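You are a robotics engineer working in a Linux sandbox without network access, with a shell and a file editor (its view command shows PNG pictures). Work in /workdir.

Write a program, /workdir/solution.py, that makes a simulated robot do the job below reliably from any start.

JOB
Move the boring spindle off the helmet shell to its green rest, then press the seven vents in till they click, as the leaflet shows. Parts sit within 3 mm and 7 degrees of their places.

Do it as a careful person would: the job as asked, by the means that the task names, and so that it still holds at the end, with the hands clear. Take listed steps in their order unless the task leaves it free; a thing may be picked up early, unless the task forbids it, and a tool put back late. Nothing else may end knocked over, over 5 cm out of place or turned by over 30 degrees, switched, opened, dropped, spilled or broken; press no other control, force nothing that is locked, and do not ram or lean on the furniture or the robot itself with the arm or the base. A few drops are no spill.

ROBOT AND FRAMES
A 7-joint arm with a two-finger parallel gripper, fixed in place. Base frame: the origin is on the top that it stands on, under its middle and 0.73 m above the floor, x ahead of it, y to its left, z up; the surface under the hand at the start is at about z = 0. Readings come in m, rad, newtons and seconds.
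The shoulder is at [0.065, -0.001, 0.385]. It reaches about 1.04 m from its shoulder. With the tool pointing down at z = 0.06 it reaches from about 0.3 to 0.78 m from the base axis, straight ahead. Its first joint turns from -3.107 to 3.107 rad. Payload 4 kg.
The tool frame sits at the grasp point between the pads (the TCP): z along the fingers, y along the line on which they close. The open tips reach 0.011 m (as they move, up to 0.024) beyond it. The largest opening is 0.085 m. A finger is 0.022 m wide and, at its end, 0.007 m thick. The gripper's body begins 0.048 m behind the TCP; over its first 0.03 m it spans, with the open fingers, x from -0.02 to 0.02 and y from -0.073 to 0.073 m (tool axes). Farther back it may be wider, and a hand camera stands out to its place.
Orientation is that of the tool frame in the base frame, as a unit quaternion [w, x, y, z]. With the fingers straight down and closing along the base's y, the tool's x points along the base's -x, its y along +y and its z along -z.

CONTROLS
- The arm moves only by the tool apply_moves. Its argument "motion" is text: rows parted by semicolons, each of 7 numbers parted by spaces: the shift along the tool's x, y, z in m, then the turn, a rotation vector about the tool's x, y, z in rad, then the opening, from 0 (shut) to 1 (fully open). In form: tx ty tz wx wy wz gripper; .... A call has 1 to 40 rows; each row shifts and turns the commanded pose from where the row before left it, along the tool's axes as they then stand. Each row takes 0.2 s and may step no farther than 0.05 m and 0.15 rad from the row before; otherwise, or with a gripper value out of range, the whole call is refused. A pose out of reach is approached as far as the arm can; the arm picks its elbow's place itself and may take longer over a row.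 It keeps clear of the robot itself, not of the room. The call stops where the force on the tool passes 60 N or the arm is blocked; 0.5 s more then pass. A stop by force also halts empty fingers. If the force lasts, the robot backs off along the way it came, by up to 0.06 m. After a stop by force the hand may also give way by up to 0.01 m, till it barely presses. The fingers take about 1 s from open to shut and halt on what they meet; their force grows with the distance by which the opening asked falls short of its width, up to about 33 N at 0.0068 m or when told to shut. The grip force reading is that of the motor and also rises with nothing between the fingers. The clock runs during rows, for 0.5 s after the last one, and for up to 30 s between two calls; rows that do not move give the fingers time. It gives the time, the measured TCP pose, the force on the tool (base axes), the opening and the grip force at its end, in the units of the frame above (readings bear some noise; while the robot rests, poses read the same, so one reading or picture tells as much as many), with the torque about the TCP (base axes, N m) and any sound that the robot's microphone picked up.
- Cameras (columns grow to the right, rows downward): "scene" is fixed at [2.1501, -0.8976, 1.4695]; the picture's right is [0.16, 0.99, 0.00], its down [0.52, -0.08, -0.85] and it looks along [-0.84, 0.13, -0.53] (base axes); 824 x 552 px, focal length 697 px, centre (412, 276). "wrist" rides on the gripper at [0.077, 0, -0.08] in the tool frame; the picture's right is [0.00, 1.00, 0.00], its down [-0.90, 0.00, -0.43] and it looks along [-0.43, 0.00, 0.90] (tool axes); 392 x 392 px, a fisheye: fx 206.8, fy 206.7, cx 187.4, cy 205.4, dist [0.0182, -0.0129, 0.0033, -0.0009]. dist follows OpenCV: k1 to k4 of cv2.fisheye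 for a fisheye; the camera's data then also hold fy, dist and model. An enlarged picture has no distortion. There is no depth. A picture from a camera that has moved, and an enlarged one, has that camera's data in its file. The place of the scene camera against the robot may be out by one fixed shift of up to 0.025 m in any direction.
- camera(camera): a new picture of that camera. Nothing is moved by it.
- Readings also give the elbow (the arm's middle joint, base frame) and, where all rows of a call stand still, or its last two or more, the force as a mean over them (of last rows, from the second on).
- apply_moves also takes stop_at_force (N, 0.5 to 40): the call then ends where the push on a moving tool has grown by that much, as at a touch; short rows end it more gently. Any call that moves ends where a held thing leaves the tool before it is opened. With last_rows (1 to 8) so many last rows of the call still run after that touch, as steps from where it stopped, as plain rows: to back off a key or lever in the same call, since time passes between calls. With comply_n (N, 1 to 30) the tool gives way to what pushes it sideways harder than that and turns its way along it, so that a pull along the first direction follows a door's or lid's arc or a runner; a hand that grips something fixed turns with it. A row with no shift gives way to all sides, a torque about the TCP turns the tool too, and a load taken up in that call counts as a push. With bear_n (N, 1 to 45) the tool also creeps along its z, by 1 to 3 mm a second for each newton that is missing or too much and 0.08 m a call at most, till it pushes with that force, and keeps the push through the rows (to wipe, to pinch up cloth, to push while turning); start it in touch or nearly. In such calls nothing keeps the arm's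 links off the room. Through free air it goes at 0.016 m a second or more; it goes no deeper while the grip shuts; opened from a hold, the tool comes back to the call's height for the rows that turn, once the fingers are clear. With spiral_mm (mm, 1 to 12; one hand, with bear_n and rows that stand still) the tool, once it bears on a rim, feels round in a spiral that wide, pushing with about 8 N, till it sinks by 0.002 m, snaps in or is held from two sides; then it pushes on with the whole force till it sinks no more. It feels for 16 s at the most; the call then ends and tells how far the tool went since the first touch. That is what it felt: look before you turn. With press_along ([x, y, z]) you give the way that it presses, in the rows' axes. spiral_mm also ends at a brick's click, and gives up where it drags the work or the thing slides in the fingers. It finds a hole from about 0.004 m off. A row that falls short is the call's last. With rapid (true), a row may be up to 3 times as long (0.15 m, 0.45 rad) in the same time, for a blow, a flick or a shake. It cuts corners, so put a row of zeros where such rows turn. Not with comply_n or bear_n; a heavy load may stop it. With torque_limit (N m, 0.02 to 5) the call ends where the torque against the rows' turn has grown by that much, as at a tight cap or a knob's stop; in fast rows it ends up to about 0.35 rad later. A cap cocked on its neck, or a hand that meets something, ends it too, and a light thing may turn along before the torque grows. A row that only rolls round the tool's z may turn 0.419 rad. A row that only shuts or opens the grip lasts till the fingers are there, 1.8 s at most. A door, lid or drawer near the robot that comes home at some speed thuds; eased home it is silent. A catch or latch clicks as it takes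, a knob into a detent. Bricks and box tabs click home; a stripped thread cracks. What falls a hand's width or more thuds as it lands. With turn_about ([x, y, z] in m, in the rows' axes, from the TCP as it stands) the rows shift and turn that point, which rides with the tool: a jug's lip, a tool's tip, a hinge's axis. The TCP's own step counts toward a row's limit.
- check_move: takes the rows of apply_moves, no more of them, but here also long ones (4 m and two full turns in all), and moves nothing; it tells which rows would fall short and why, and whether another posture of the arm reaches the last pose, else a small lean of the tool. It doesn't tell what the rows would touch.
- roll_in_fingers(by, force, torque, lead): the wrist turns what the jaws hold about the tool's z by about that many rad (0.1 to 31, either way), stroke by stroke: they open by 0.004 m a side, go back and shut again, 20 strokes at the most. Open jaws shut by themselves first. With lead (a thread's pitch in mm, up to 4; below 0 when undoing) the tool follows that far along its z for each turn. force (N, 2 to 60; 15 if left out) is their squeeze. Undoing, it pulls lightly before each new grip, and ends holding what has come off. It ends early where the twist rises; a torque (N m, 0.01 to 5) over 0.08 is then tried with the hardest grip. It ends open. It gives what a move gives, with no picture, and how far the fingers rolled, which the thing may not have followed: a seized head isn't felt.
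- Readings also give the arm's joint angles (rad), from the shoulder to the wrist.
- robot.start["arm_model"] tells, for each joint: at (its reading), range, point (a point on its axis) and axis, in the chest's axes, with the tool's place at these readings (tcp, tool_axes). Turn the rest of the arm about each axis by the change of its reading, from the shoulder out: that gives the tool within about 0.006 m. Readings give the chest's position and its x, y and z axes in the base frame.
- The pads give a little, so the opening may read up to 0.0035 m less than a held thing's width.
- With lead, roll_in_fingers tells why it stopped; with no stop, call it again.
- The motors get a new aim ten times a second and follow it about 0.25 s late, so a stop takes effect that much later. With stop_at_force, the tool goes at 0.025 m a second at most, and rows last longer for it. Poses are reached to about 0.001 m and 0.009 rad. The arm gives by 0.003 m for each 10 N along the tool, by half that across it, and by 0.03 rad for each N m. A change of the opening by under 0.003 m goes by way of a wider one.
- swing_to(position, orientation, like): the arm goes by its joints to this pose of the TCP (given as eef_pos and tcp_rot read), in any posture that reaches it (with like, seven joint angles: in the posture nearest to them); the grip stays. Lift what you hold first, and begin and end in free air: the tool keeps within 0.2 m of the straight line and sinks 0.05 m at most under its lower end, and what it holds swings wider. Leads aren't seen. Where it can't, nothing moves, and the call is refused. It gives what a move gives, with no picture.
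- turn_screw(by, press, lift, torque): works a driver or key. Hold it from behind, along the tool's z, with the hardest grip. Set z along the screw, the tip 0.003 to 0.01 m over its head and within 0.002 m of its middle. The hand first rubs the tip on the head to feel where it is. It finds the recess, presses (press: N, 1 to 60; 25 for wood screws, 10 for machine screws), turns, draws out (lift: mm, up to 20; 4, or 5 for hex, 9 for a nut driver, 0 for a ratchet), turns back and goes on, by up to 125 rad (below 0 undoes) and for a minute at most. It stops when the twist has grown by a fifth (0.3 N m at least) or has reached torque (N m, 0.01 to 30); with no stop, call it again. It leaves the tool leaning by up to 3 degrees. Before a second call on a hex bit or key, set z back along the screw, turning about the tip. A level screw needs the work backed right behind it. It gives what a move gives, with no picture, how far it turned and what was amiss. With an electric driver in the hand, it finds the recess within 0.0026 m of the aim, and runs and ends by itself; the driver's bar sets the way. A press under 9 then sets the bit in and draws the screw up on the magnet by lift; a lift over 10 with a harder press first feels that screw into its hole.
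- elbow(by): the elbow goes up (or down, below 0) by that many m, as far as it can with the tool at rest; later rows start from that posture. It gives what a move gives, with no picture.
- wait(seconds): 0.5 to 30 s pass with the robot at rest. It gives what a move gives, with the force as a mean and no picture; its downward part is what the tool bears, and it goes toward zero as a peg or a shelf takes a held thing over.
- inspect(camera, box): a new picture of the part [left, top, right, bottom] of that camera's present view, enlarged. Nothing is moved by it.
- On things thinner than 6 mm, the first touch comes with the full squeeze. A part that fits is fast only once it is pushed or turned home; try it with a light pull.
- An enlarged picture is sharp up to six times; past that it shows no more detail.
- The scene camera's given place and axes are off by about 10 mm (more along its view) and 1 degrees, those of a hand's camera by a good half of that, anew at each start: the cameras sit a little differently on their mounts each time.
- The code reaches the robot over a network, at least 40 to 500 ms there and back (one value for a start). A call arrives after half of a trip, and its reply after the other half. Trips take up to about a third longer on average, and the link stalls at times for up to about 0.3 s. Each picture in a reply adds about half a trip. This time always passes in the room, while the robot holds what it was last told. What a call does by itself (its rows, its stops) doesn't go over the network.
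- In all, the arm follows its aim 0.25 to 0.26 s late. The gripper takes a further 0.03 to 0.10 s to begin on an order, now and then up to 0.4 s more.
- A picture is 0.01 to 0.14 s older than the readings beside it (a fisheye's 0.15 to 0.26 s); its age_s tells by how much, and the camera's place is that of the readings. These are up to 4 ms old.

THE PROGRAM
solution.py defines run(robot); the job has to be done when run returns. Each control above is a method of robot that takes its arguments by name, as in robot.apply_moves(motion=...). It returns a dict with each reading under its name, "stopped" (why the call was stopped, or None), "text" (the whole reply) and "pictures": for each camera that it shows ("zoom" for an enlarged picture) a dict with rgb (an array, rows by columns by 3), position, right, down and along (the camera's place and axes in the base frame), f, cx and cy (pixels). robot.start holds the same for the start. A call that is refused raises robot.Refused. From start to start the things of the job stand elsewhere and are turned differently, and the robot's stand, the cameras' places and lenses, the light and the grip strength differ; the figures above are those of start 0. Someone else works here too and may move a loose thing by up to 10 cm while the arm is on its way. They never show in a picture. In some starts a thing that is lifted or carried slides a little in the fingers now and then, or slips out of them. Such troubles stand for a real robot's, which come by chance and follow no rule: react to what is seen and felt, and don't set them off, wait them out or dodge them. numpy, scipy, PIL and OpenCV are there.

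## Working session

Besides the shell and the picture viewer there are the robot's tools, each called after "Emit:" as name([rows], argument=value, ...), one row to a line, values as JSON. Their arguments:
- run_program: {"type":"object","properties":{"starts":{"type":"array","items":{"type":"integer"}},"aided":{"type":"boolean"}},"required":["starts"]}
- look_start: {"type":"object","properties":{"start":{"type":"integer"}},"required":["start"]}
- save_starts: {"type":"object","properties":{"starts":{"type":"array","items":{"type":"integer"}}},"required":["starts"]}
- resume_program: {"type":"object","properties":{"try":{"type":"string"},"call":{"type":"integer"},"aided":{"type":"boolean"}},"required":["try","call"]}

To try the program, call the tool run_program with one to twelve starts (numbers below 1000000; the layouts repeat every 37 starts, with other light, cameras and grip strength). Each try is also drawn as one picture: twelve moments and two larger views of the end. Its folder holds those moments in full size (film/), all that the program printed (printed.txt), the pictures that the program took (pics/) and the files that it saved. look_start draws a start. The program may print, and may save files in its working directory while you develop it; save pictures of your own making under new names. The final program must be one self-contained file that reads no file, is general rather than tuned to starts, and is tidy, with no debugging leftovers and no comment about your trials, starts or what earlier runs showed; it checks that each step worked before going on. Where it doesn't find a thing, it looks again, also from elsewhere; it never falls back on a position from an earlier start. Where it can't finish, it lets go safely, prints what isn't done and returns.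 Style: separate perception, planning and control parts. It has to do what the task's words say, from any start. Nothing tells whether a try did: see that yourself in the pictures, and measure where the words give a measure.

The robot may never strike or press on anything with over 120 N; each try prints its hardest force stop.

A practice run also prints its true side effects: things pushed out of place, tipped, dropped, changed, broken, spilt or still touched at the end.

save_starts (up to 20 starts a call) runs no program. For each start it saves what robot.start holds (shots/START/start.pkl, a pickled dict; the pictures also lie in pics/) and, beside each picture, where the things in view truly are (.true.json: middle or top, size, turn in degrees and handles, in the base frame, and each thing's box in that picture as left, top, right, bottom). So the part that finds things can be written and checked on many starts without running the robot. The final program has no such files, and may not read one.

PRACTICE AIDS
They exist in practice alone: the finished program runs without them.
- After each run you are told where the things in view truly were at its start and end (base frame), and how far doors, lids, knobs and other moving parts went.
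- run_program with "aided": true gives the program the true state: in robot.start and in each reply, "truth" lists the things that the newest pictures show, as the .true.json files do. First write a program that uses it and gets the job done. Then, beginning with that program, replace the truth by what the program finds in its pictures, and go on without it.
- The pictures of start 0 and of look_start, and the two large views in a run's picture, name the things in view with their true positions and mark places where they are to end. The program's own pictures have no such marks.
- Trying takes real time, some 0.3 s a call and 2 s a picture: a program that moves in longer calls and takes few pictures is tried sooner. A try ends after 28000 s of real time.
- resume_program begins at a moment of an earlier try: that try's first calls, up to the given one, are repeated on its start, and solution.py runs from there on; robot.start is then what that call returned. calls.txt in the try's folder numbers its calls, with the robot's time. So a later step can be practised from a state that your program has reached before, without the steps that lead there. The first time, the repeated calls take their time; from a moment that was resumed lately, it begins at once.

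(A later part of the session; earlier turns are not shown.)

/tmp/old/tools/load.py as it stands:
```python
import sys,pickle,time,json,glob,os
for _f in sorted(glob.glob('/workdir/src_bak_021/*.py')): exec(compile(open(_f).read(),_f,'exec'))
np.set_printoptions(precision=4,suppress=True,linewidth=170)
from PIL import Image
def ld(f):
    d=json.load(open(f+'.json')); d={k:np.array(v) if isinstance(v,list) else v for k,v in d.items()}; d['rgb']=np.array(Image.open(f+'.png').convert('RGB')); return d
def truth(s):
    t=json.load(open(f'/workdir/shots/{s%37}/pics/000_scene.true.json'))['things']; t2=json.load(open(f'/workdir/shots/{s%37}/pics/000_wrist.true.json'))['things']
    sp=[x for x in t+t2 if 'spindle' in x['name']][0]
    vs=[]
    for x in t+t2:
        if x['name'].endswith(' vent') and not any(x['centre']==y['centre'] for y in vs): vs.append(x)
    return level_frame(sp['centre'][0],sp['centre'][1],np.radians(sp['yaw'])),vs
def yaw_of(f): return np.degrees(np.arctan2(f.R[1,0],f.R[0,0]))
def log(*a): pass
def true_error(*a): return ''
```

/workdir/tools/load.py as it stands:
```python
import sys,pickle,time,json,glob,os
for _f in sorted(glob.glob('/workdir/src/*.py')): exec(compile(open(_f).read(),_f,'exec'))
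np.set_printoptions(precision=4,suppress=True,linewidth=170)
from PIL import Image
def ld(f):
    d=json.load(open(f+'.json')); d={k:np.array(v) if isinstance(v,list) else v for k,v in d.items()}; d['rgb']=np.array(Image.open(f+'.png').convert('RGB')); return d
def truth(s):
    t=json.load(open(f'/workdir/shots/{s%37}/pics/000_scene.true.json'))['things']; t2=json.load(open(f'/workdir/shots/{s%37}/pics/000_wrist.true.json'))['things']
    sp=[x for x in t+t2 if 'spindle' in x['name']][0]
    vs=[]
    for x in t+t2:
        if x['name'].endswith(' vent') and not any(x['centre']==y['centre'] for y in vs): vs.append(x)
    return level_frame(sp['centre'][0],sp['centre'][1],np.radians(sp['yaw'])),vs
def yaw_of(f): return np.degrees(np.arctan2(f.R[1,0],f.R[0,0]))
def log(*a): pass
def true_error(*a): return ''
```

View /workdir/view/a.png

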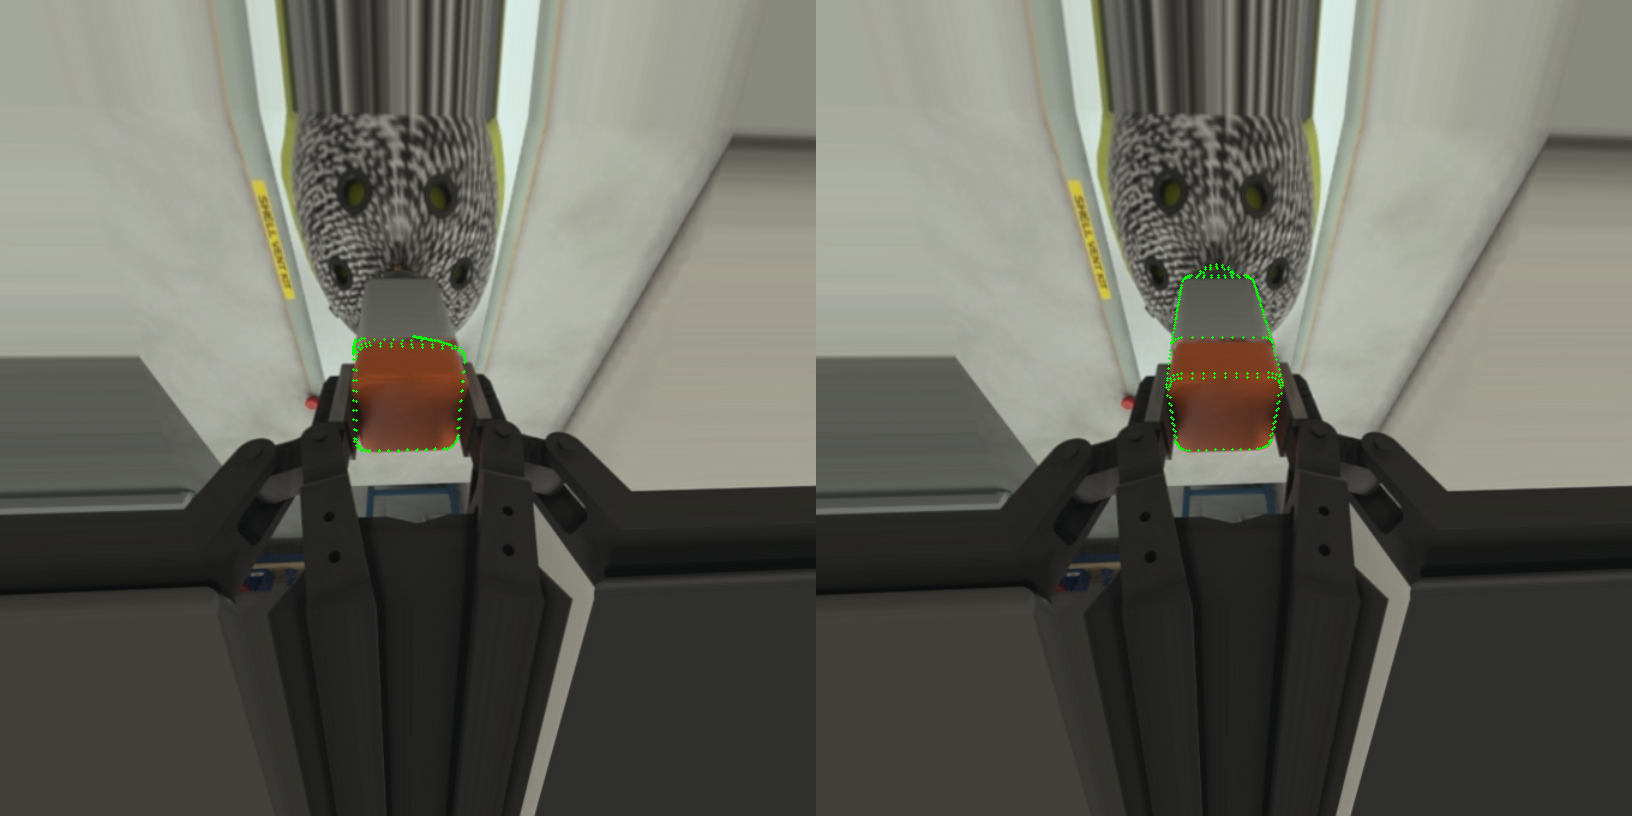

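```bash
cd /workdir; ls; wc -l src/*.py; cat src/13_spindle.py
```

```text
exp
final_022.py
pics
runs
shots
solution.py
src
src_bak_015
src_bak_017
src_bak_018
src_bak_020
src_bak_021
start0
tools
view
   228 src/00_head.py
   141 src/10_cam.py
   105 src/11_calib.py
   222 src/12_vent.py
   170 src/13_spindle.py
   686 src/20_plan.py
   143 src/30_control.py
   587 src/40_job.py
  2282 total
def spindle_rings():
    """Points on the spindle's rings in its own frame, ring by ring: their outward directions,
    and the normals of the faces under and over them."""
    corner = np.linspace(0, np.pi / 2, 7)
    turns = np.concatenate([k * np.pi / 2 + np.r_[corner, [np.pi / 2] * 7] for k in range(4)])
    out = np.c_[np.cos(turns), np.sin(turns), 0 * turns]
    quarter = np.c_[np.r_[[1] * 7, np.linspace(1, -1, 9)[1:-1]], np.ones(14), np.zeros(14)]
    core = np.concatenate([quarter @ turn(UP * k * np.pi / 2).T for k in range(4)])
    half, radius, height = SPINDLE_PROFILE.T[..., None, None]
    points = core * (half - radius) + out * radius + UP * height
    line = np.r_[[(0, -SPINDLE_BIT)], SPINDLE_PROFILE[:, ::2], [(0, SPINDLE_TOP)]]
    widening, rise = unit(np.diff(line, axis=0)).T[..., None, None]
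    faces = out * rise - UP * widening
    return points, np.broadcast_to(out, points.shape), faces[:-1], faces[1:]


RING_POINTS, RING_OUT, RING_UNDER, RING_OVER = spindle_rings()
RING_LENGTHS = norm(np.roll(RING_POINTS, 1, 1) - np.roll(RING_POINTS, -1, 1)) / 2


def spindle_distance(local):
    """About how far points in the spindle's own frame are from it."""
    half, radius = (np.interp(local[..., 2], SPINDLE_PROFILE[:, 2], column)
                    for column in SPINDLE_PROFILE.T[:2])
    aside = norm(np.maximum(np.abs(local[..., :2]) - (half - radius)[..., None], 0)) - radius
    return np.maximum(aside, np.maximum(local[..., 2] - SPINDLE_TOP, -SPINDLE_BIT - local[..., 2]))


@dataclass(eq=False)
class Spindle(Frame):
    """The spindle's frame: the foot of its flange, with z towards the cap."""
    score: float = 0.0

    @property
    def centre(self):
        return self.out(SPINDLE_BALANCE * UP)

    @property
    def cap(self):
        return self.out(CAP_MIDDLE * UP)

    def moved(self, change):
        R = turn(change[3:]) @ self.R
        return replace(self, p=self.centre + change[:3] - SPINDLE_BALANCE * R[:, 2], R=R)

    def edges(self, eye):
        """Points, tangents and weights of the edges that are seen from the eye."""
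        eye = self.local(eye)
        sight = unit(eye - RING_POINTS)
        under, over = dot(sight, RING_UNDER) > 0.03, dot(sight, RING_OVER) > 0.03
        clearness = np.where(under & over, 0.15, 1.0)
        clearness[[-4, -3]] = 1
        seen = under | over
        points, tangents = [RING_POINTS[seen]], [np.cross(UP, RING_OUT[seen])]
        weights = [(clearness * RING_LENGTHS)[seen]]
        for low, high in zip(RING_POINTS, RING_POINTS[1:]):
            length = high[0, 2] - low[0, 2]
            if length > 0.003:
                bearings = np.cross(unit((low - eye) * [1, 1, 0]), unit(eye * [1, 1, 0]))[:, 2]
                count = int(length / 0.003)
                for k in (bearings.argmin(), bearings.argmax()):
                    points.append(np.linspace(low[k], high[k], count + 2)[1:-1])
                    tangents.append(np.tile(UP, (count, 1)))
                    weights.append(np.full(count, 0.003))
        points, tangents, weights = map(np.concatenate, (points, tangents, weights))
        lengths = np.geomspace(0.001, 0.15, 24)[:, None]
        rays = points[:, None] + unit(eye - points)[:, None] * lengths
        seen = spindle_distance(rays).min(1) > -0.0003
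        return self.out(points[seen]), tangents[seen] @ self.R.T, weights[seen]


def find_cap(picture, near, jig):
    """The likeliest place on the table, rather near the given one, of the orange cap; or None."""
    found = [(misfit + 2 * norm(place - near), place)
             for place, misfit in sightings(picture, "orange", 0.041, 0.02, 0.33)
             if misfit < 0.4 and np.all(np.abs(jig.local(place)[:2]) < (0.6, 0.4))
             and angle(place - picture.camera.p, picture.camera.R[:, 2]) < 0.8]
    return min(found, key=lambda pair: pair[0])[1] if found else None


COMPASS = spokes(UP, 16)[:, :2]
SPINDLE_TURNS = np.concatenate([axes_along(axis) @ turn_about(UP, circle(6) / 4)
                                for axis in directions(12)])


class CapView:
    """A picture of the spindle near a point: its edges, and the outline of its orange cap."""

    def __init__(self, picture, point):
        self.patch = picture.patch(point, 0.0005, 0.17)
        self.edges = EdgeMap(self.patch, 1.0, 0.8)
        numbers, widths, middles = blobs(self.patch, "orange")
        self.shows_cap = len(widths) > 0 and widths.max() > 20
        if self.shows_cap:
            k = np.argmax(widths - 0.2 * norm(middles - self.patch.middle))
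            self.extents = (np.argwhere(numbers == k)[:, ::-1] @ COMPASS.T).max(0) + 0.5
            self.ray = self.patch.rays(middles[k])

    def misses(self, cap, R):
        """By how many pixels a cap at that place, turned so, would reach past the one seen,
        towards each point of the compass."""
        points = RING_POINTS[-3:].reshape(-1, 3) - CAP_MIDDLE * UP
        sight = np.einsum("...i,...ij->...j", self.patch.camera.p - cap, R)[..., None, :] - points
        facing = [dot(sight, faces[-3:].reshape(-1, 3)) > 0 for faces in (RING_UNDER, RING_OVER)]
        points = cap[..., None, :] + np.any(facing, 0)[..., None] * points @ np.swapaxes(R, -1, -2)
        return (self.patch.project(points) @ COMPASS.T).max(-2) - self.extents

    def misfit(self, cap, R):
        return np.minimum(np.abs(self.misses(cap, R)), 20).mean(-1) / 25 if self.shows_cap else 0.0


def settle_spindle(views, rivals):
    """The one of the rivals that fits the views best after settling."""
    settled = [settle([view.edges for view in views], rival, [12, 9, 6, 4, 3, 2, 2],
                      np.diag([0.001] * 3 + [0.02] * 3)) for rival in rivals]
    return max(settled, key=lambda s: s.score - np.mean([v.misfit(s.cap, s.R) for v in views]))


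def meeting_point(eyes, rays):
    """The point nearest to all the rays."""
    flatten = np.eye(3) - rays[:, :, None] * rays[:, None]
    return np.linalg.lstsq(flatten.sum(0), np.einsum("nij,nj->i", flatten, eyes), rcond=None)[0]


def fit_spindle(views):
    """The spindle in any posture, from two or more views of its cap. The cap's outlines give
    the candidates, and the edges of the whole choose among them."""
    def misses(cap, R):
        return np.stack([view.misses(cap, R) for view in views], -2)

    def under(cap, R):
        return Spindle(cap - CAP_MIDDLE * R[:, 2], R)

    cap = meeting_point(np.array([view.patch.camera.p for view in views]),
                        np.array([view.ray for view in views]))
    unshifted = misses(cap, SPINDLE_TURNS) @ (np.eye(16) - COMPASS @ COMPASS.T / 8)
    rivals = []
    for R in SPINDLE_TURNS[np.argsort(np.abs(unshifted).sum((1, 2)))[:60]]:
        if len(rivals) < 6 and all(angle(R[:, 2], other.R[:, 2]) > 0.4 for other in rivals):
            x = least_squares(lambda x: misses(cap + x[:3], turn(x[3:]) @ R).ravel(), np.zeros(6),
                              loss="soft_l1", x_scale=[0.001] * 3 + [0.05] * 3, max_nfev=20).x
            rivals.append(under(cap + x[:3], turn(x[3:]) @ R))
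    best = settle_spindle(views, rivals)
    swung = turn(0.2 * spokes(best.R[:, 2], 6)) @ best.R
    return settle_spindle(views, [best] + [under(best.cap, R) for R in swung])


def spindle_in_hand(picture, tool, held):
    """How the spindle sits in the fingers (tool frame), having slid or swung from `held`."""
    expected = held.out_of(tool)
    view = CapView(picture, expected.out(0.11 * UP))
    near = settle_spindle([view], [expected])
    if near.score > SURE and norm(near.p - expected.p) < 0.004:
        return near.within(tool)
    x, z, swing = grid(steps(-0.03, 0.03, 0.003), steps(-0.009, 0.03, 0.003),
                       steps(-0.8, 0.8, 0.08)).T
    swings = turn_about(EY, swing)
    places, turns = tool.out(swings @ held.p + np.c_[x, 0 * x, z]), tool.R @ swings @ held.R
    coarse = EdgeMap(view.patch, 1.5, 4.0)
    points, _, _, doubled, weights = coarse.outline(expected)
    pixels = view.patch.project(places[:, None] + expected.local(points) @ np.swapaxes(turns, 1, 2))
    merit = sum(sample(coarse.direction[..., k], pixels) * doubled[:, k] for k in (0, 1)) @ weights
    merit -= 0.3 * view.misfit(places + CAP_MIDDLE * turns[..., 2], turns)
    rivals = [near]
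    for k in np.argsort(-merit)[:40]:
        if len(rivals) < 7 and all(norm(places[k] - other.p) > 0.008 for other in rivals[1:]):
            rivals.append(Spindle(places[k], turns[k]))
    return settle_spindle([view], rivals).within(tool)
```

```bash
cd /workdir; cat /tmp/t61.py; cat tools/build.py; cat tools/ed.py
```

```text
exec(open('/workdir/tools/load.py').read())
d=ld('runs/023_start61/pics/037_zoom')
import re
l=[l for l in open('runs/023_start61/log.txt') if l.startswith('calibrated')][0]
mount=np.array(re.findall(r'\[([^\]]*)\]',l)[1].split(),float)+CLOSE_UP
pic=Picture(d,mount); R=pic.given.R@CAMERA.R.T; tool=Frame(pic.given.p-R@CAMERA.p,R); print(tool.p)
held=Spindle(np.array([0,0,0.112]),TOOL_DOWN)
s=spindle_in_hand(pic,tool,held); print(s.score,s.p,s.R[:,2])
view=CapView(pic,held.out_of(tool).out(0.11*UP))
for dz in (0,0.01,0.016,0.02,0.022,0.025,0.03):
    t=held.shifted([0,0,dz]); t=Spindle(t.p,t.R).out_of(tool); r=settle_spindle([view],[t]); print(dz,round(view.edges.score(t),2),round(float(view.misfit(t.cap,t.R)),2),'->',round(r.score,2),round(float(view.misfit(r.cap,r.R)),2),r.within(tool).p,r.within(tool).R[:,2])
w=s.out_of(tool); print('false',view.misfit(w.cap,w.R))
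im=np.ascontiguousarray(view.patch.rgb.astype(np.uint8)); t=held.shifted([0,0,0.022]); t=Spindle(t.p,t.R).out_of(tool)
ims=[]
for th in (w,t):
    a=cv2.resize(im,None,fx=1.2,fy=1.2)
    for p in view.edges.outline(th)[1]: cv2.circle(a,tuple(np.round(p*1.2).astype(int)),1,(0,255,0),-1)
    ims.append(a)
Image.fromarray(np.concatenate(ims,1)).save('view/a.png')
import glob,sys,re
s=''.join(open(f).read() for f in sorted(glob.glob('/workdir/src/*.py')))
if len(sys.argv)>1 and sys.argv[1]=='final':
    s=''.join(l for l in s.splitlines(True) if not l.rstrip().endswith('#dbg'))
else:
    s+='''

import pickle, time
np.set_printoptions(precision=4, suppress=True, linewidth=200)
def log(*a):
    with open("log.txt", "a") as f: print(*a, file=f)
    if str(a[0]).startswith(("SETBACK", "calibrated", "resurvey", "put down")): print(*[str(x)[:70] for x in a[:3]], flush=True)
def keep(name, x): pickle.dump((x[0].jig.p, x[0].jig.R, x[1]), open(name + ".pkl", "wb"))
TRUTH = {"all": []}
class Spy:
    def __init__(self, robot): self.__dict__["r"] = robot
    def __getattr__(self, name):
        f = getattr(self.r, name)
        if not callable(f) or name == "Refused": return f
        def call(**k):
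            reply = f(**k)
            if reply.get("truth") and name in ("camera", "inspect"): TRUTH["all"] = reply["truth"]
            if "heard" in reply["text"] and name == "wait": log("   heard while waiting", reply["text"].partition("heard")[2][:30])
            return reply
        return call
def true_thing(name): return [(t["centre"], t["yaw"], t["tilt"]) for t in TRUTH["all"] if name in t["name"]]
def true_error(vent, frame=None):
    best = None
    for t in TRUTH["all"]:
        if t["name"].endswith(" vent"):
            a, y = np.radians(t["tilt"]), np.radians(t["yaw"])
            axis = np.array([np.sin(a) * np.cos(y), np.sin(a) * np.sin(y), np.cos(a)])
            d = vent.centre - 0.0045 * vent.axis - np.array(t["centre"])
            if best is None or norm(d) < best[0]: best = (norm(d), d if frame is None else d @ frame.R, t, axis)
    if best is None: return ""
    return f"| true {best[2]['name'][:3]} err {np.round(best[1] * 1000, 1)} tilt {best[2]['tilt']} (mine {np.degrees(angle(vent.axis, UP)):.0f}) yaw {best[2]['yaw']}"
plain_run = run
def run(robot):
    plain_run(Spy(robot))
'''
    if len(sys.argv)>1: s+=open(sys.argv[1]).read()
open('/workdir/solution.py','w').write(s); print(len(s.splitlines()),'lines')
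import re
def sub(path, old, new, count=1):
    s=open(path).read()
    assert s.count(old)>=1, (path, old)
    assert count!=1 or s.count(old)==1, (path, old, s.count(old))
    open(path,'w').write(s.replace(old,new))
def between(path, a, b, new):
    s=open(path).read(); i=s.index(a); j=s.index(b,i) if b else len(s)
    open(path,'w').write(s[:i]+new+s[j:])
```

```bash
cd /workdir; cat src/00_head.py src/10_cam.py
```

```text
"""Vented helmet shell: park the boring spindle on its rest, then press the seven vents in.

Sections: geometry, drawings, perception, planning, control, the job.
Lengths are in m and angles in rad; coordinates are the base frame's unless named otherwise.
"""
from dataclasses import dataclass, replace
from itertools import islice, product

import cv2
import numpy as np
from scipy.ndimage import binary_fill_holes, map_coordinates, maximum_filter
from scipy.optimize import least_squares
from scipy.sparse import csr_matrix
from scipy.sparse.csgraph import dijkstra
from scipy.spatial.transform import Rotation

# ======================================================================================
# Geometry
# ======================================================================================

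EX, EY, UP = np.eye(3)


def dot(a, b):
    return np.einsum("...i,...i->...", a, b)


def norm(v):
    return np.sqrt(dot(v, v))


def unit(v):
    v = np.asarray(v, float)
    return v / np.maximum(norm(v), 1e-12)[..., None]


def angle(a, b):
    return np.arccos(np.clip(dot(unit(a), unit(b)), -1, 1))


def wrap(angles):
    return (angles + np.pi) % (2 * np.pi) - np.pi


def turn(vectors):
    """Rotation matrices of rotation vectors."""
    vectors = np.asarray(vectors, float)
    return Rotation.from_rotvec(vectors.reshape(-1, 3)).as_matrix().reshape(*vectors.shape, 3)


def turn_about(axis, angles):
    return turn(np.multiply.outer(angles, axis))


def turn_onto(a, b):
    """The least rotation that takes direction a onto direction b."""
    axis = np.cross(a, b)
    return turn((unit(axis) if norm(axis) > 1e-9 else across(a)[0]) * angle(a, b))


def across(axis):
    """Two unit vectors square to the axis and to each other; the first one is level."""
    first = unit(np.cross(UP, axis)) if norm(axis[:2]) > 1e-6 else EY
    return first, np.cross(axis, first)


def axes_along(axis):
    return np.c_[(*across(axis), axis)]


def circle(count):
    return np.linspace(0, 2 * np.pi, count, endpoint=False)


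def spokes(axis, count):
    a, b = across(axis)
    return np.outer(np.cos(circle(count)), a) + np.outer(np.sin(circle(count)), b)


def directions(count):
    """Directions all round, pi / count apart."""
    rings = [np.sin(tilt) * spokes(UP, int(2 * count * np.sin(tilt))) + np.cos(tilt) * UP
             for tilt in np.linspace(0, np.pi, count + 1)[1:-1]]
    return np.concatenate([[UP, -UP]] + rings)


def grid(*axes):
    return np.stack(np.meshgrid(*axes, indexing="ij"), -1).reshape(-1, len(axes))


def steps(low, high, step):
    return np.arange(low, high + step / 2, step)


@dataclass(eq=False)
class Frame:
    """A place and three axes (the columns of R)."""
    p: np.ndarray
    R: np.ndarray

    def out(self, local):
        return self.p + np.asarray(local) @ self.R.T

    def local(self, points):
        return (points - self.p) @ self.R

    def shifted(self, by):
        return Frame(self.p + by, self.R)

    def backed(self, distance):
        return self.shifted(-distance * self.R[:, 2])

    def within(self, frame):
        return replace(self, p=frame.local(self.p), R=frame.R.T @ self.R)

    def out_of(self, frame):
        return replace(self, p=frame.out(self.p), R=frame.R @ self.R)


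def level_frame(x, y, yaw):
    return Frame(np.array([x, y, 0.0]), turn(UP * yaw))


@dataclass(eq=False)
class Part:
    """A round thing. For a vent: the middle of its head, and its axis from stem to head."""
    centre: np.ndarray
    axis: np.ndarray
    colour: str = ""
    score: float = 0.0

    def within(self, frame):
        return replace(self, centre=frame.local(self.centre), axis=self.axis @ frame.R)

    def out_of(self, frame):
        return replace(self, centre=frame.out(self.centre), axis=frame.R @ self.axis)

    def shifted(self, by):
        return replace(self, centre=self.centre + by)


# ======================================================================================
# Drawings
# ======================================================================================

# A vent's outline as (radius, height over the middle of its head), from stem to top.
VENT_PROFILE = np.array([(0.0064, -0.0155), (0.0078, -0.0141), (0.0078, -0.0065),
                         (0.012, -0.0065), (0.012, 0.0043), (0.0102, 0.0065)])
VENT_COLOURS = ("white", "yellow", "blue", "red")
VENT_TARGET_RINGS = (0.00233, 0.00424, 0.0055)
HEAD_RADIUS, HEAD_HALF, STEM_RADIUS, STEM_LENGTH = 0.012, 0.0065, 0.0078, 0.009


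def vent_height(axis):
    """How high the middle of a vent's head stands over its lowest point."""
    return np.max(VENT_PROFILE @ [norm(axis[:2]), -axis[2]])


# The jig's frame lies under the crown hole, with x towards the rest and y towards the leaflet.
# The collars are listed in the leaflet's order, each with the colour of its vent.
COLLARS = [Part(np.array(centre), unit(axis), colour) for colour, centre, axis in (
    ("white", (0.0, 0.0, 0.181), (0, 0, 1)),
    ("yellow", (-0.0547, -0.0315, 0.1667), (-0.42, -0.35, 1)),
    ("yellow", (-0.0525, 0.0296, 0.1670), (-0.42, 0.35, 1)),
    ("blue", (-0.0005, -0.0491, 0.1669), (0, -0.68, 1)),
    ("blue", (-0.0002, 0.0518, 0.1666), (0, 0.64, 1)),
    ("red", (0.0484, -0.0283, 0.1671), (0.44, -0.39, 1)),
    ("red", (0.0537, 0.0303, 0.1673), (0.46, 0.32, 1)))]
COLLAR_RADIUS = 0.0134
RACKS = [grid([-0.2278], steps(-0.1093, 0.1007, 0.07), [0.022]),
         grid([0.2923], steps(-0.1046, 0.0354, 0.07), [0.022])]
RACK_HOLE_RADIUS = 0.0083
REST_TOP, REST_RADIUS, REST_DEPTH = np.array([0.1919, 0.0853, 0.146]), 0.024, 0.024
# The rest's cup and its leg, as upright cylinders (x, y, radius, from z, to z).
REST_POSTS = [(*REST_TOP[:2], REST_RADIUS, REST_TOP[2] - REST_DEPTH, REST_TOP[2]),
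              (*REST_TOP[:2], 0.014, 0, REST_TOP[2])]
# The shell: a flat brim, an upright wall with these radii all round, and a dome on that.
SHELL_RADII = np.array([127, 129, 120, 111, 107, 112, 123, 132,
                        134, 138, 128, 115, 106, 104, 105, 114]) / 1000
BRIM_WIDTH, BRIM_TOP, WALL_TOP, DOME_HEIGHT = 0.015, 0.026, 0.052, 0.128
CLAMPS = np.array([(-0.108, 0.092, 0.026), (0.099, 0.091, 0.026),
                   (-0.110, -0.094, 0.026), (0.088, -0.081, 0.026)])
# Board, jig plate and racks as (x from, x to, y from, y to, top).
SLABS = np.array([(-0.364, 0.396, -0.164, 0.156, 0.010), (-0.163, 0.232, -0.129, 0.131, 0.020),
                  (-0.250, -0.207, -0.132, 0.121, 0.022), (0.271, 0.314, -0.127, 0.056, 0.022)])
TABLE_FRONT, TABLE_END = -0.34, 0.6
# Convex bodies as faces (outward normal, offset): the leaflet on its stand and the two walls.
SURROUNDINGS = [np.array([(1, 0, 0, -0.105), (0, -0.805, 0.593, -0.130), (0, 0, 1, 0.275)]),
                np.array([(1, 0, 0, -0.60)]), np.array([(0, -1, 0, -0.37)])]

# The spindle's outline as (half width, corner radius, height over the foot of its flange): bit,
# pilot, flange, neck and nose are round; collar, body and cap are square.
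SPINDLE_PROFILE = np.array([
    (2.8, 2.8, -16), (2.8, 2.8, -9), (7, 7, -9), (7, 7, 0), (16.6, 16.6, 0), (16.6, 16.6, 4.2),
    (11, 11, 4.2), (11, 11, 16.3), (18.5, 18.5, 16.3), (19.3, 19.3, 37), (21.2, 5, 37),
    (22, 5, 42.6), (21.8, 5, 112.9), (21.3, 6, 136.8), (20.3, 5, 138)]) / 1000
SPINDLE_BIT, SPINDLE_TOP, SPINDLE_WIDTH = 0.016, 0.138, 0.044
SPINDLE_BOX = np.array([(-0.024, -0.024, -SPINDLE_BIT), (0.024, 0.024, SPINDLE_TOP)])
CAP_MIDDLE, SPINDLE_BALANCE = 0.126, 0.075

# The robot: its links, its joint ranges, and the stand as a box and as upright cylinders.
# The first joint's range ends at the stand's mast, as the arm cannot get round to its far side.
SHOULDER, UPPER_ARM, FOREARM, HAND_LENGTH = np.array([0.06, 0, 0.3848]), 0.4208, 0.3143, 0.3095
JOINT_LOW = np.array([-3.05, -2.19, -3.05, 0.04, -3.05, -2.04, -3.05])
JOINT_HIGH = np.array([2.6, 2.19, 3.05, 2.53, 3.05, 2.04, 3.05])
STAND_PLATE = np.array([(-0.10, -0.14, 0.07), (0.11, 0.21, 0.10)])
STAND_POSTS = [(0, 0, 0.11, -0.1, 0.07), (0.06, 0, 0.05, 0.1, 0.44),
               (-0.067, 0.167, 0.045, 0.1, 0.13), (-0.067, 0.167, 0.03, 0.1, 0.9),
               (-0.067, 0.167, 0.08, 0.86, 1.2)]
CAMERA = Frame(np.array([0.077, 0, -0.08]), np.c_[EY, unit([-0.9027, 0, -0.4302]),
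                                                  unit([-0.4302, 0, 0.9027])])
TOOL_DOWN = np.diag([-1.0, 1.0, -1.0])
PAD_HALF, PAD_TIP, FULL_OPENING = 0.011, 0.024, 0.085


def hand_balls(opening):
    """The hand in the tool frame, as balls (x, y, z, radius) that include a small margin."""
    w = opening / 2
    pad = grid([-PAD_HALF, 0, PAD_HALF], [w, w + 0.007], [PAD_TIP], [0.001])
    side = np.r_[pad, grid([-0.0075, 0.0075], [w + 0.0035], [0.016, 0.004], [0.0055]),
                 [(0, w + 0.007, 0.010, 0.009), (0, w + 0.009, -0.006, 0.013),
                  (0, w + 0.017, -0.027, 0.023), (0, 0.045, -0.055, 0.027),
                  (0, 0.043, -0.082, 0.028), (0, 0.015, -0.072, 0.03),
                  (-0.042, 0.012, -0.102, 0.03), (0.055, 0.028, -0.152, 0.034)]]
    middle = grid([0], [0], steps(-0.31, -0.11, 0.04), [0.052])
    return np.r_[side, side * [1, -1, 1, 1], middle, [(0.08, 0, -0.096, 0.036)]]


# ======================================================================================
# Perception
# ======================================================================================


class Picture:
    """An image with its camera. `mount` is the camera's error: a shift and a turn."""

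    def __init__(self, data, mount=np.zeros(6)):
        self.data = data
        self.rgb = np.asarray(data["rgb"], np.float32)
        axes = Rotation.from_matrix(np.c_[data["right"], data["down"], data["along"]])
        self.given = Frame(np.array(data["position"], float), axes.as_matrix())
        self.camera = Frame(self.given.out(mount[:3]), self.given.R @ turn(mount[3:]))
        self.focal = np.array([data["f"], data.get("fy", data["f"])])
        self.middle = np.array([data["cx"], data["cy"]]) - 0.5
        self.fisheye = data.get("model") == "fisheye"

    def _stretch(self, theta):
        return np.polyval(np.r_[self.data["dist"][::-1], 1], theta ** 2)

    def project(self, points):
        v = self.camera.local(points)
        if not self.fisheye:
            return v[..., :2] / np.maximum(v[..., 2:], 1e-6) * self.focal + self.middle
        theta = np.arctan2(norm(v[..., :2]), v[..., 2])
        radius = theta * self._stretch(theta)
        return unit(v[..., :2]) * radius[..., None] * self.focal + self.middle

    def rays(self, pixels):
        xy = (np.asarray(pixels, float) - self.middle) / self.focal
        if not self.fisheye:
            return unit(np.concatenate([xy, np.ones_like(xy[..., :1])], -1)) @ self.camera.R.T
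        theta = norm(xy)
        for _ in range(6):
            theta = norm(xy) / self._stretch(theta)
        theta = theta[..., None]
        return np.concatenate([unit(xy) * np.sin(theta), np.cos(theta)], -1) @ self.camera.R.T

    def on_plane(self, pixels, height):
        rays = self.rays(pixels)
        return self.camera.p + rays * (height - self.camera.p[2]) / rays[..., 2:]

    def pixel_size(self, points):
        return norm(points - self.camera.p) / self.focal[0]

    def shows(self, points, radius):
        """Whether things of that radius at the points lie wholly within the picture."""
        pixels, border = self.project(points), (radius / self.pixel_size(points))[..., None]
        size = np.array(self.rgb.shape[1::-1])
        return np.all((pixels > border) & (pixels < size - border), -1)

    def colours(self, points):
        """The colours seen at an (n, m, 3) array of points."""
        pixels = self.project(points).astype(np.float32)
        return cv2.remap(self.rgb, pixels, None, cv2.INTER_LINEAR, borderMode=cv2.BORDER_REPLICATE)

    def balanced(self, rgb):
        """Colours without the cast that the picture's grey things have."""
        samples = self.rgb[::6, ::6].reshape(-1, 3)
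        top = samples.max(1)
        grey = (top > 40) & (top < 250) & (samples.min(1) > 0.68 * top)
        greys = np.r_[samples[grey], [(1, 1, 1)]]
        cast = np.median(greys / greys.max(1, keepdims=True), 0)
        return np.minimum(rgb / cast, 255).astype(np.float32)

    def plane(self, centre, a, b, offsets):
        """The picture as painted on the plane through the centre; a runs along its rows."""
        return self.colours(centre + offsets[None, :, None] * a + offsets[:, None, None] * b)

    def patch(self, point, step, half):
        """A pinhole picture aimed at the point, with `step` m to a pixel there."""
        along = unit(point - self.camera.p)
        right = unit(np.cross(self.camera.R[:, 1], along))
        down = np.cross(along, right)
        fine = max(1, round(step / self.pixel_size(point)))
        size = 2 * int(half / step)
        offsets = (np.arange(size * fine) + 0.5 - size * fine / 2) * step / fine
        rgb = cv2.resize(self.plane(point, right, down, offsets), (size, size),
                         interpolation=cv2.INTER_AREA)
        return Picture(dict(rgb=rgb, position=self.camera.p, right=right, down=down, along=along,
                            f=norm(point - self.camera.p) / step, cx=size / 2, cy=size / 2))


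def sample(image, pixels):
    return map_coordinates(image, [pixels[..., 1], pixels[..., 0]], order=1, mode="nearest")


HUES = {"red": (-16, 12), "orange": (10, 40), "yellow": (36, 72),
        "green": (110, 170), "blue": (185, 250)}


def has_colour(rgb, name):
    """Which of the balanced colours are of that name. Glare pales them and turns orange yellow."""
    hue, saturation, value = np.moveaxis(cv2.cvtColor(rgb / 255, cv2.COLOR_RGB2HSV), -1, 0)
    glare = value > 0.97
    coloured = saturation > np.where(glare, 0.12, 0.25)
    if name == "white":
        return ~coloured & (value > 0.15)
    low, high = HUES[name]
    if name == "orange":
        high = np.where(glare & (saturation < 0.36), 63, high)
    return coloured & (value > 0.12) & ((hue - low) % 360 < high - low)


def blobs(picture, colour):
    """The patches of a colour: a picture of their numbers, their widths and their middles."""
    mask = binary_fill_holes(has_colour(picture.balanced(picture.rgb), colour)).astype(np.uint8)
    mask = cv2.morphologyEx(mask, cv2.MORPH_OPEN, np.ones((3, 3), np.uint8))
    _, numbers, stats, middles = cv2.connectedComponentsWithStats(mask)
    return numbers - 1, np.sqrt(stats[1:, cv2.CC_STAT_AREA]), middles[1:]


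def sightings(picture, colour, width, low, high):
    """Where there may be a thing of that colour and width, between two heights: (place, misfit)."""
    found = []
    for pixels, middle in zip(*blobs(picture, colour)[1:]):
        ray = picture.rays(middle)
        height = picture.camera.p[2] + ray[2] * picture.focal[0] * width / pixels
        place = picture.on_plane(middle, np.clip(height, low, high))
        misfit = abs(np.log(pixels * picture.pixel_size(place) / width))
        if ray[2] < -0.1 and misfit < 0.6:
            found.append((place, misfit))
    return found


def find_jig(picture):
    """The jig's frame, roughly, from the spindle's orange cap and the green rest; or None."""
    cap_height, rest_height = COLLARS[0].centre[2] + CAP_MIDDLE, REST_TOP[2] - REST_DEPTH / 3
    best, least = None, np.inf
    for cap, cap_misfit in sightings(picture, "orange", SPINDLE_WIDTH, cap_height, cap_height):
        for rest, rest_misfit in sightings(picture, "green", 0.04, rest_height, rest_height):
            span = (rest - cap)[:2]
            stretch = abs(norm(span) - norm(REST_TOP[:2]))
            misfit = cap_misfit + rest_misfit + stretch / 0.03
            if stretch < 0.035 and misfit < least:
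                yaw = np.arctan2(span[1], span[0]) - np.arctan2(REST_TOP[1], REST_TOP[0])
                best, least = level_frame(cap[0], cap[1], yaw), misfit
    return best
```

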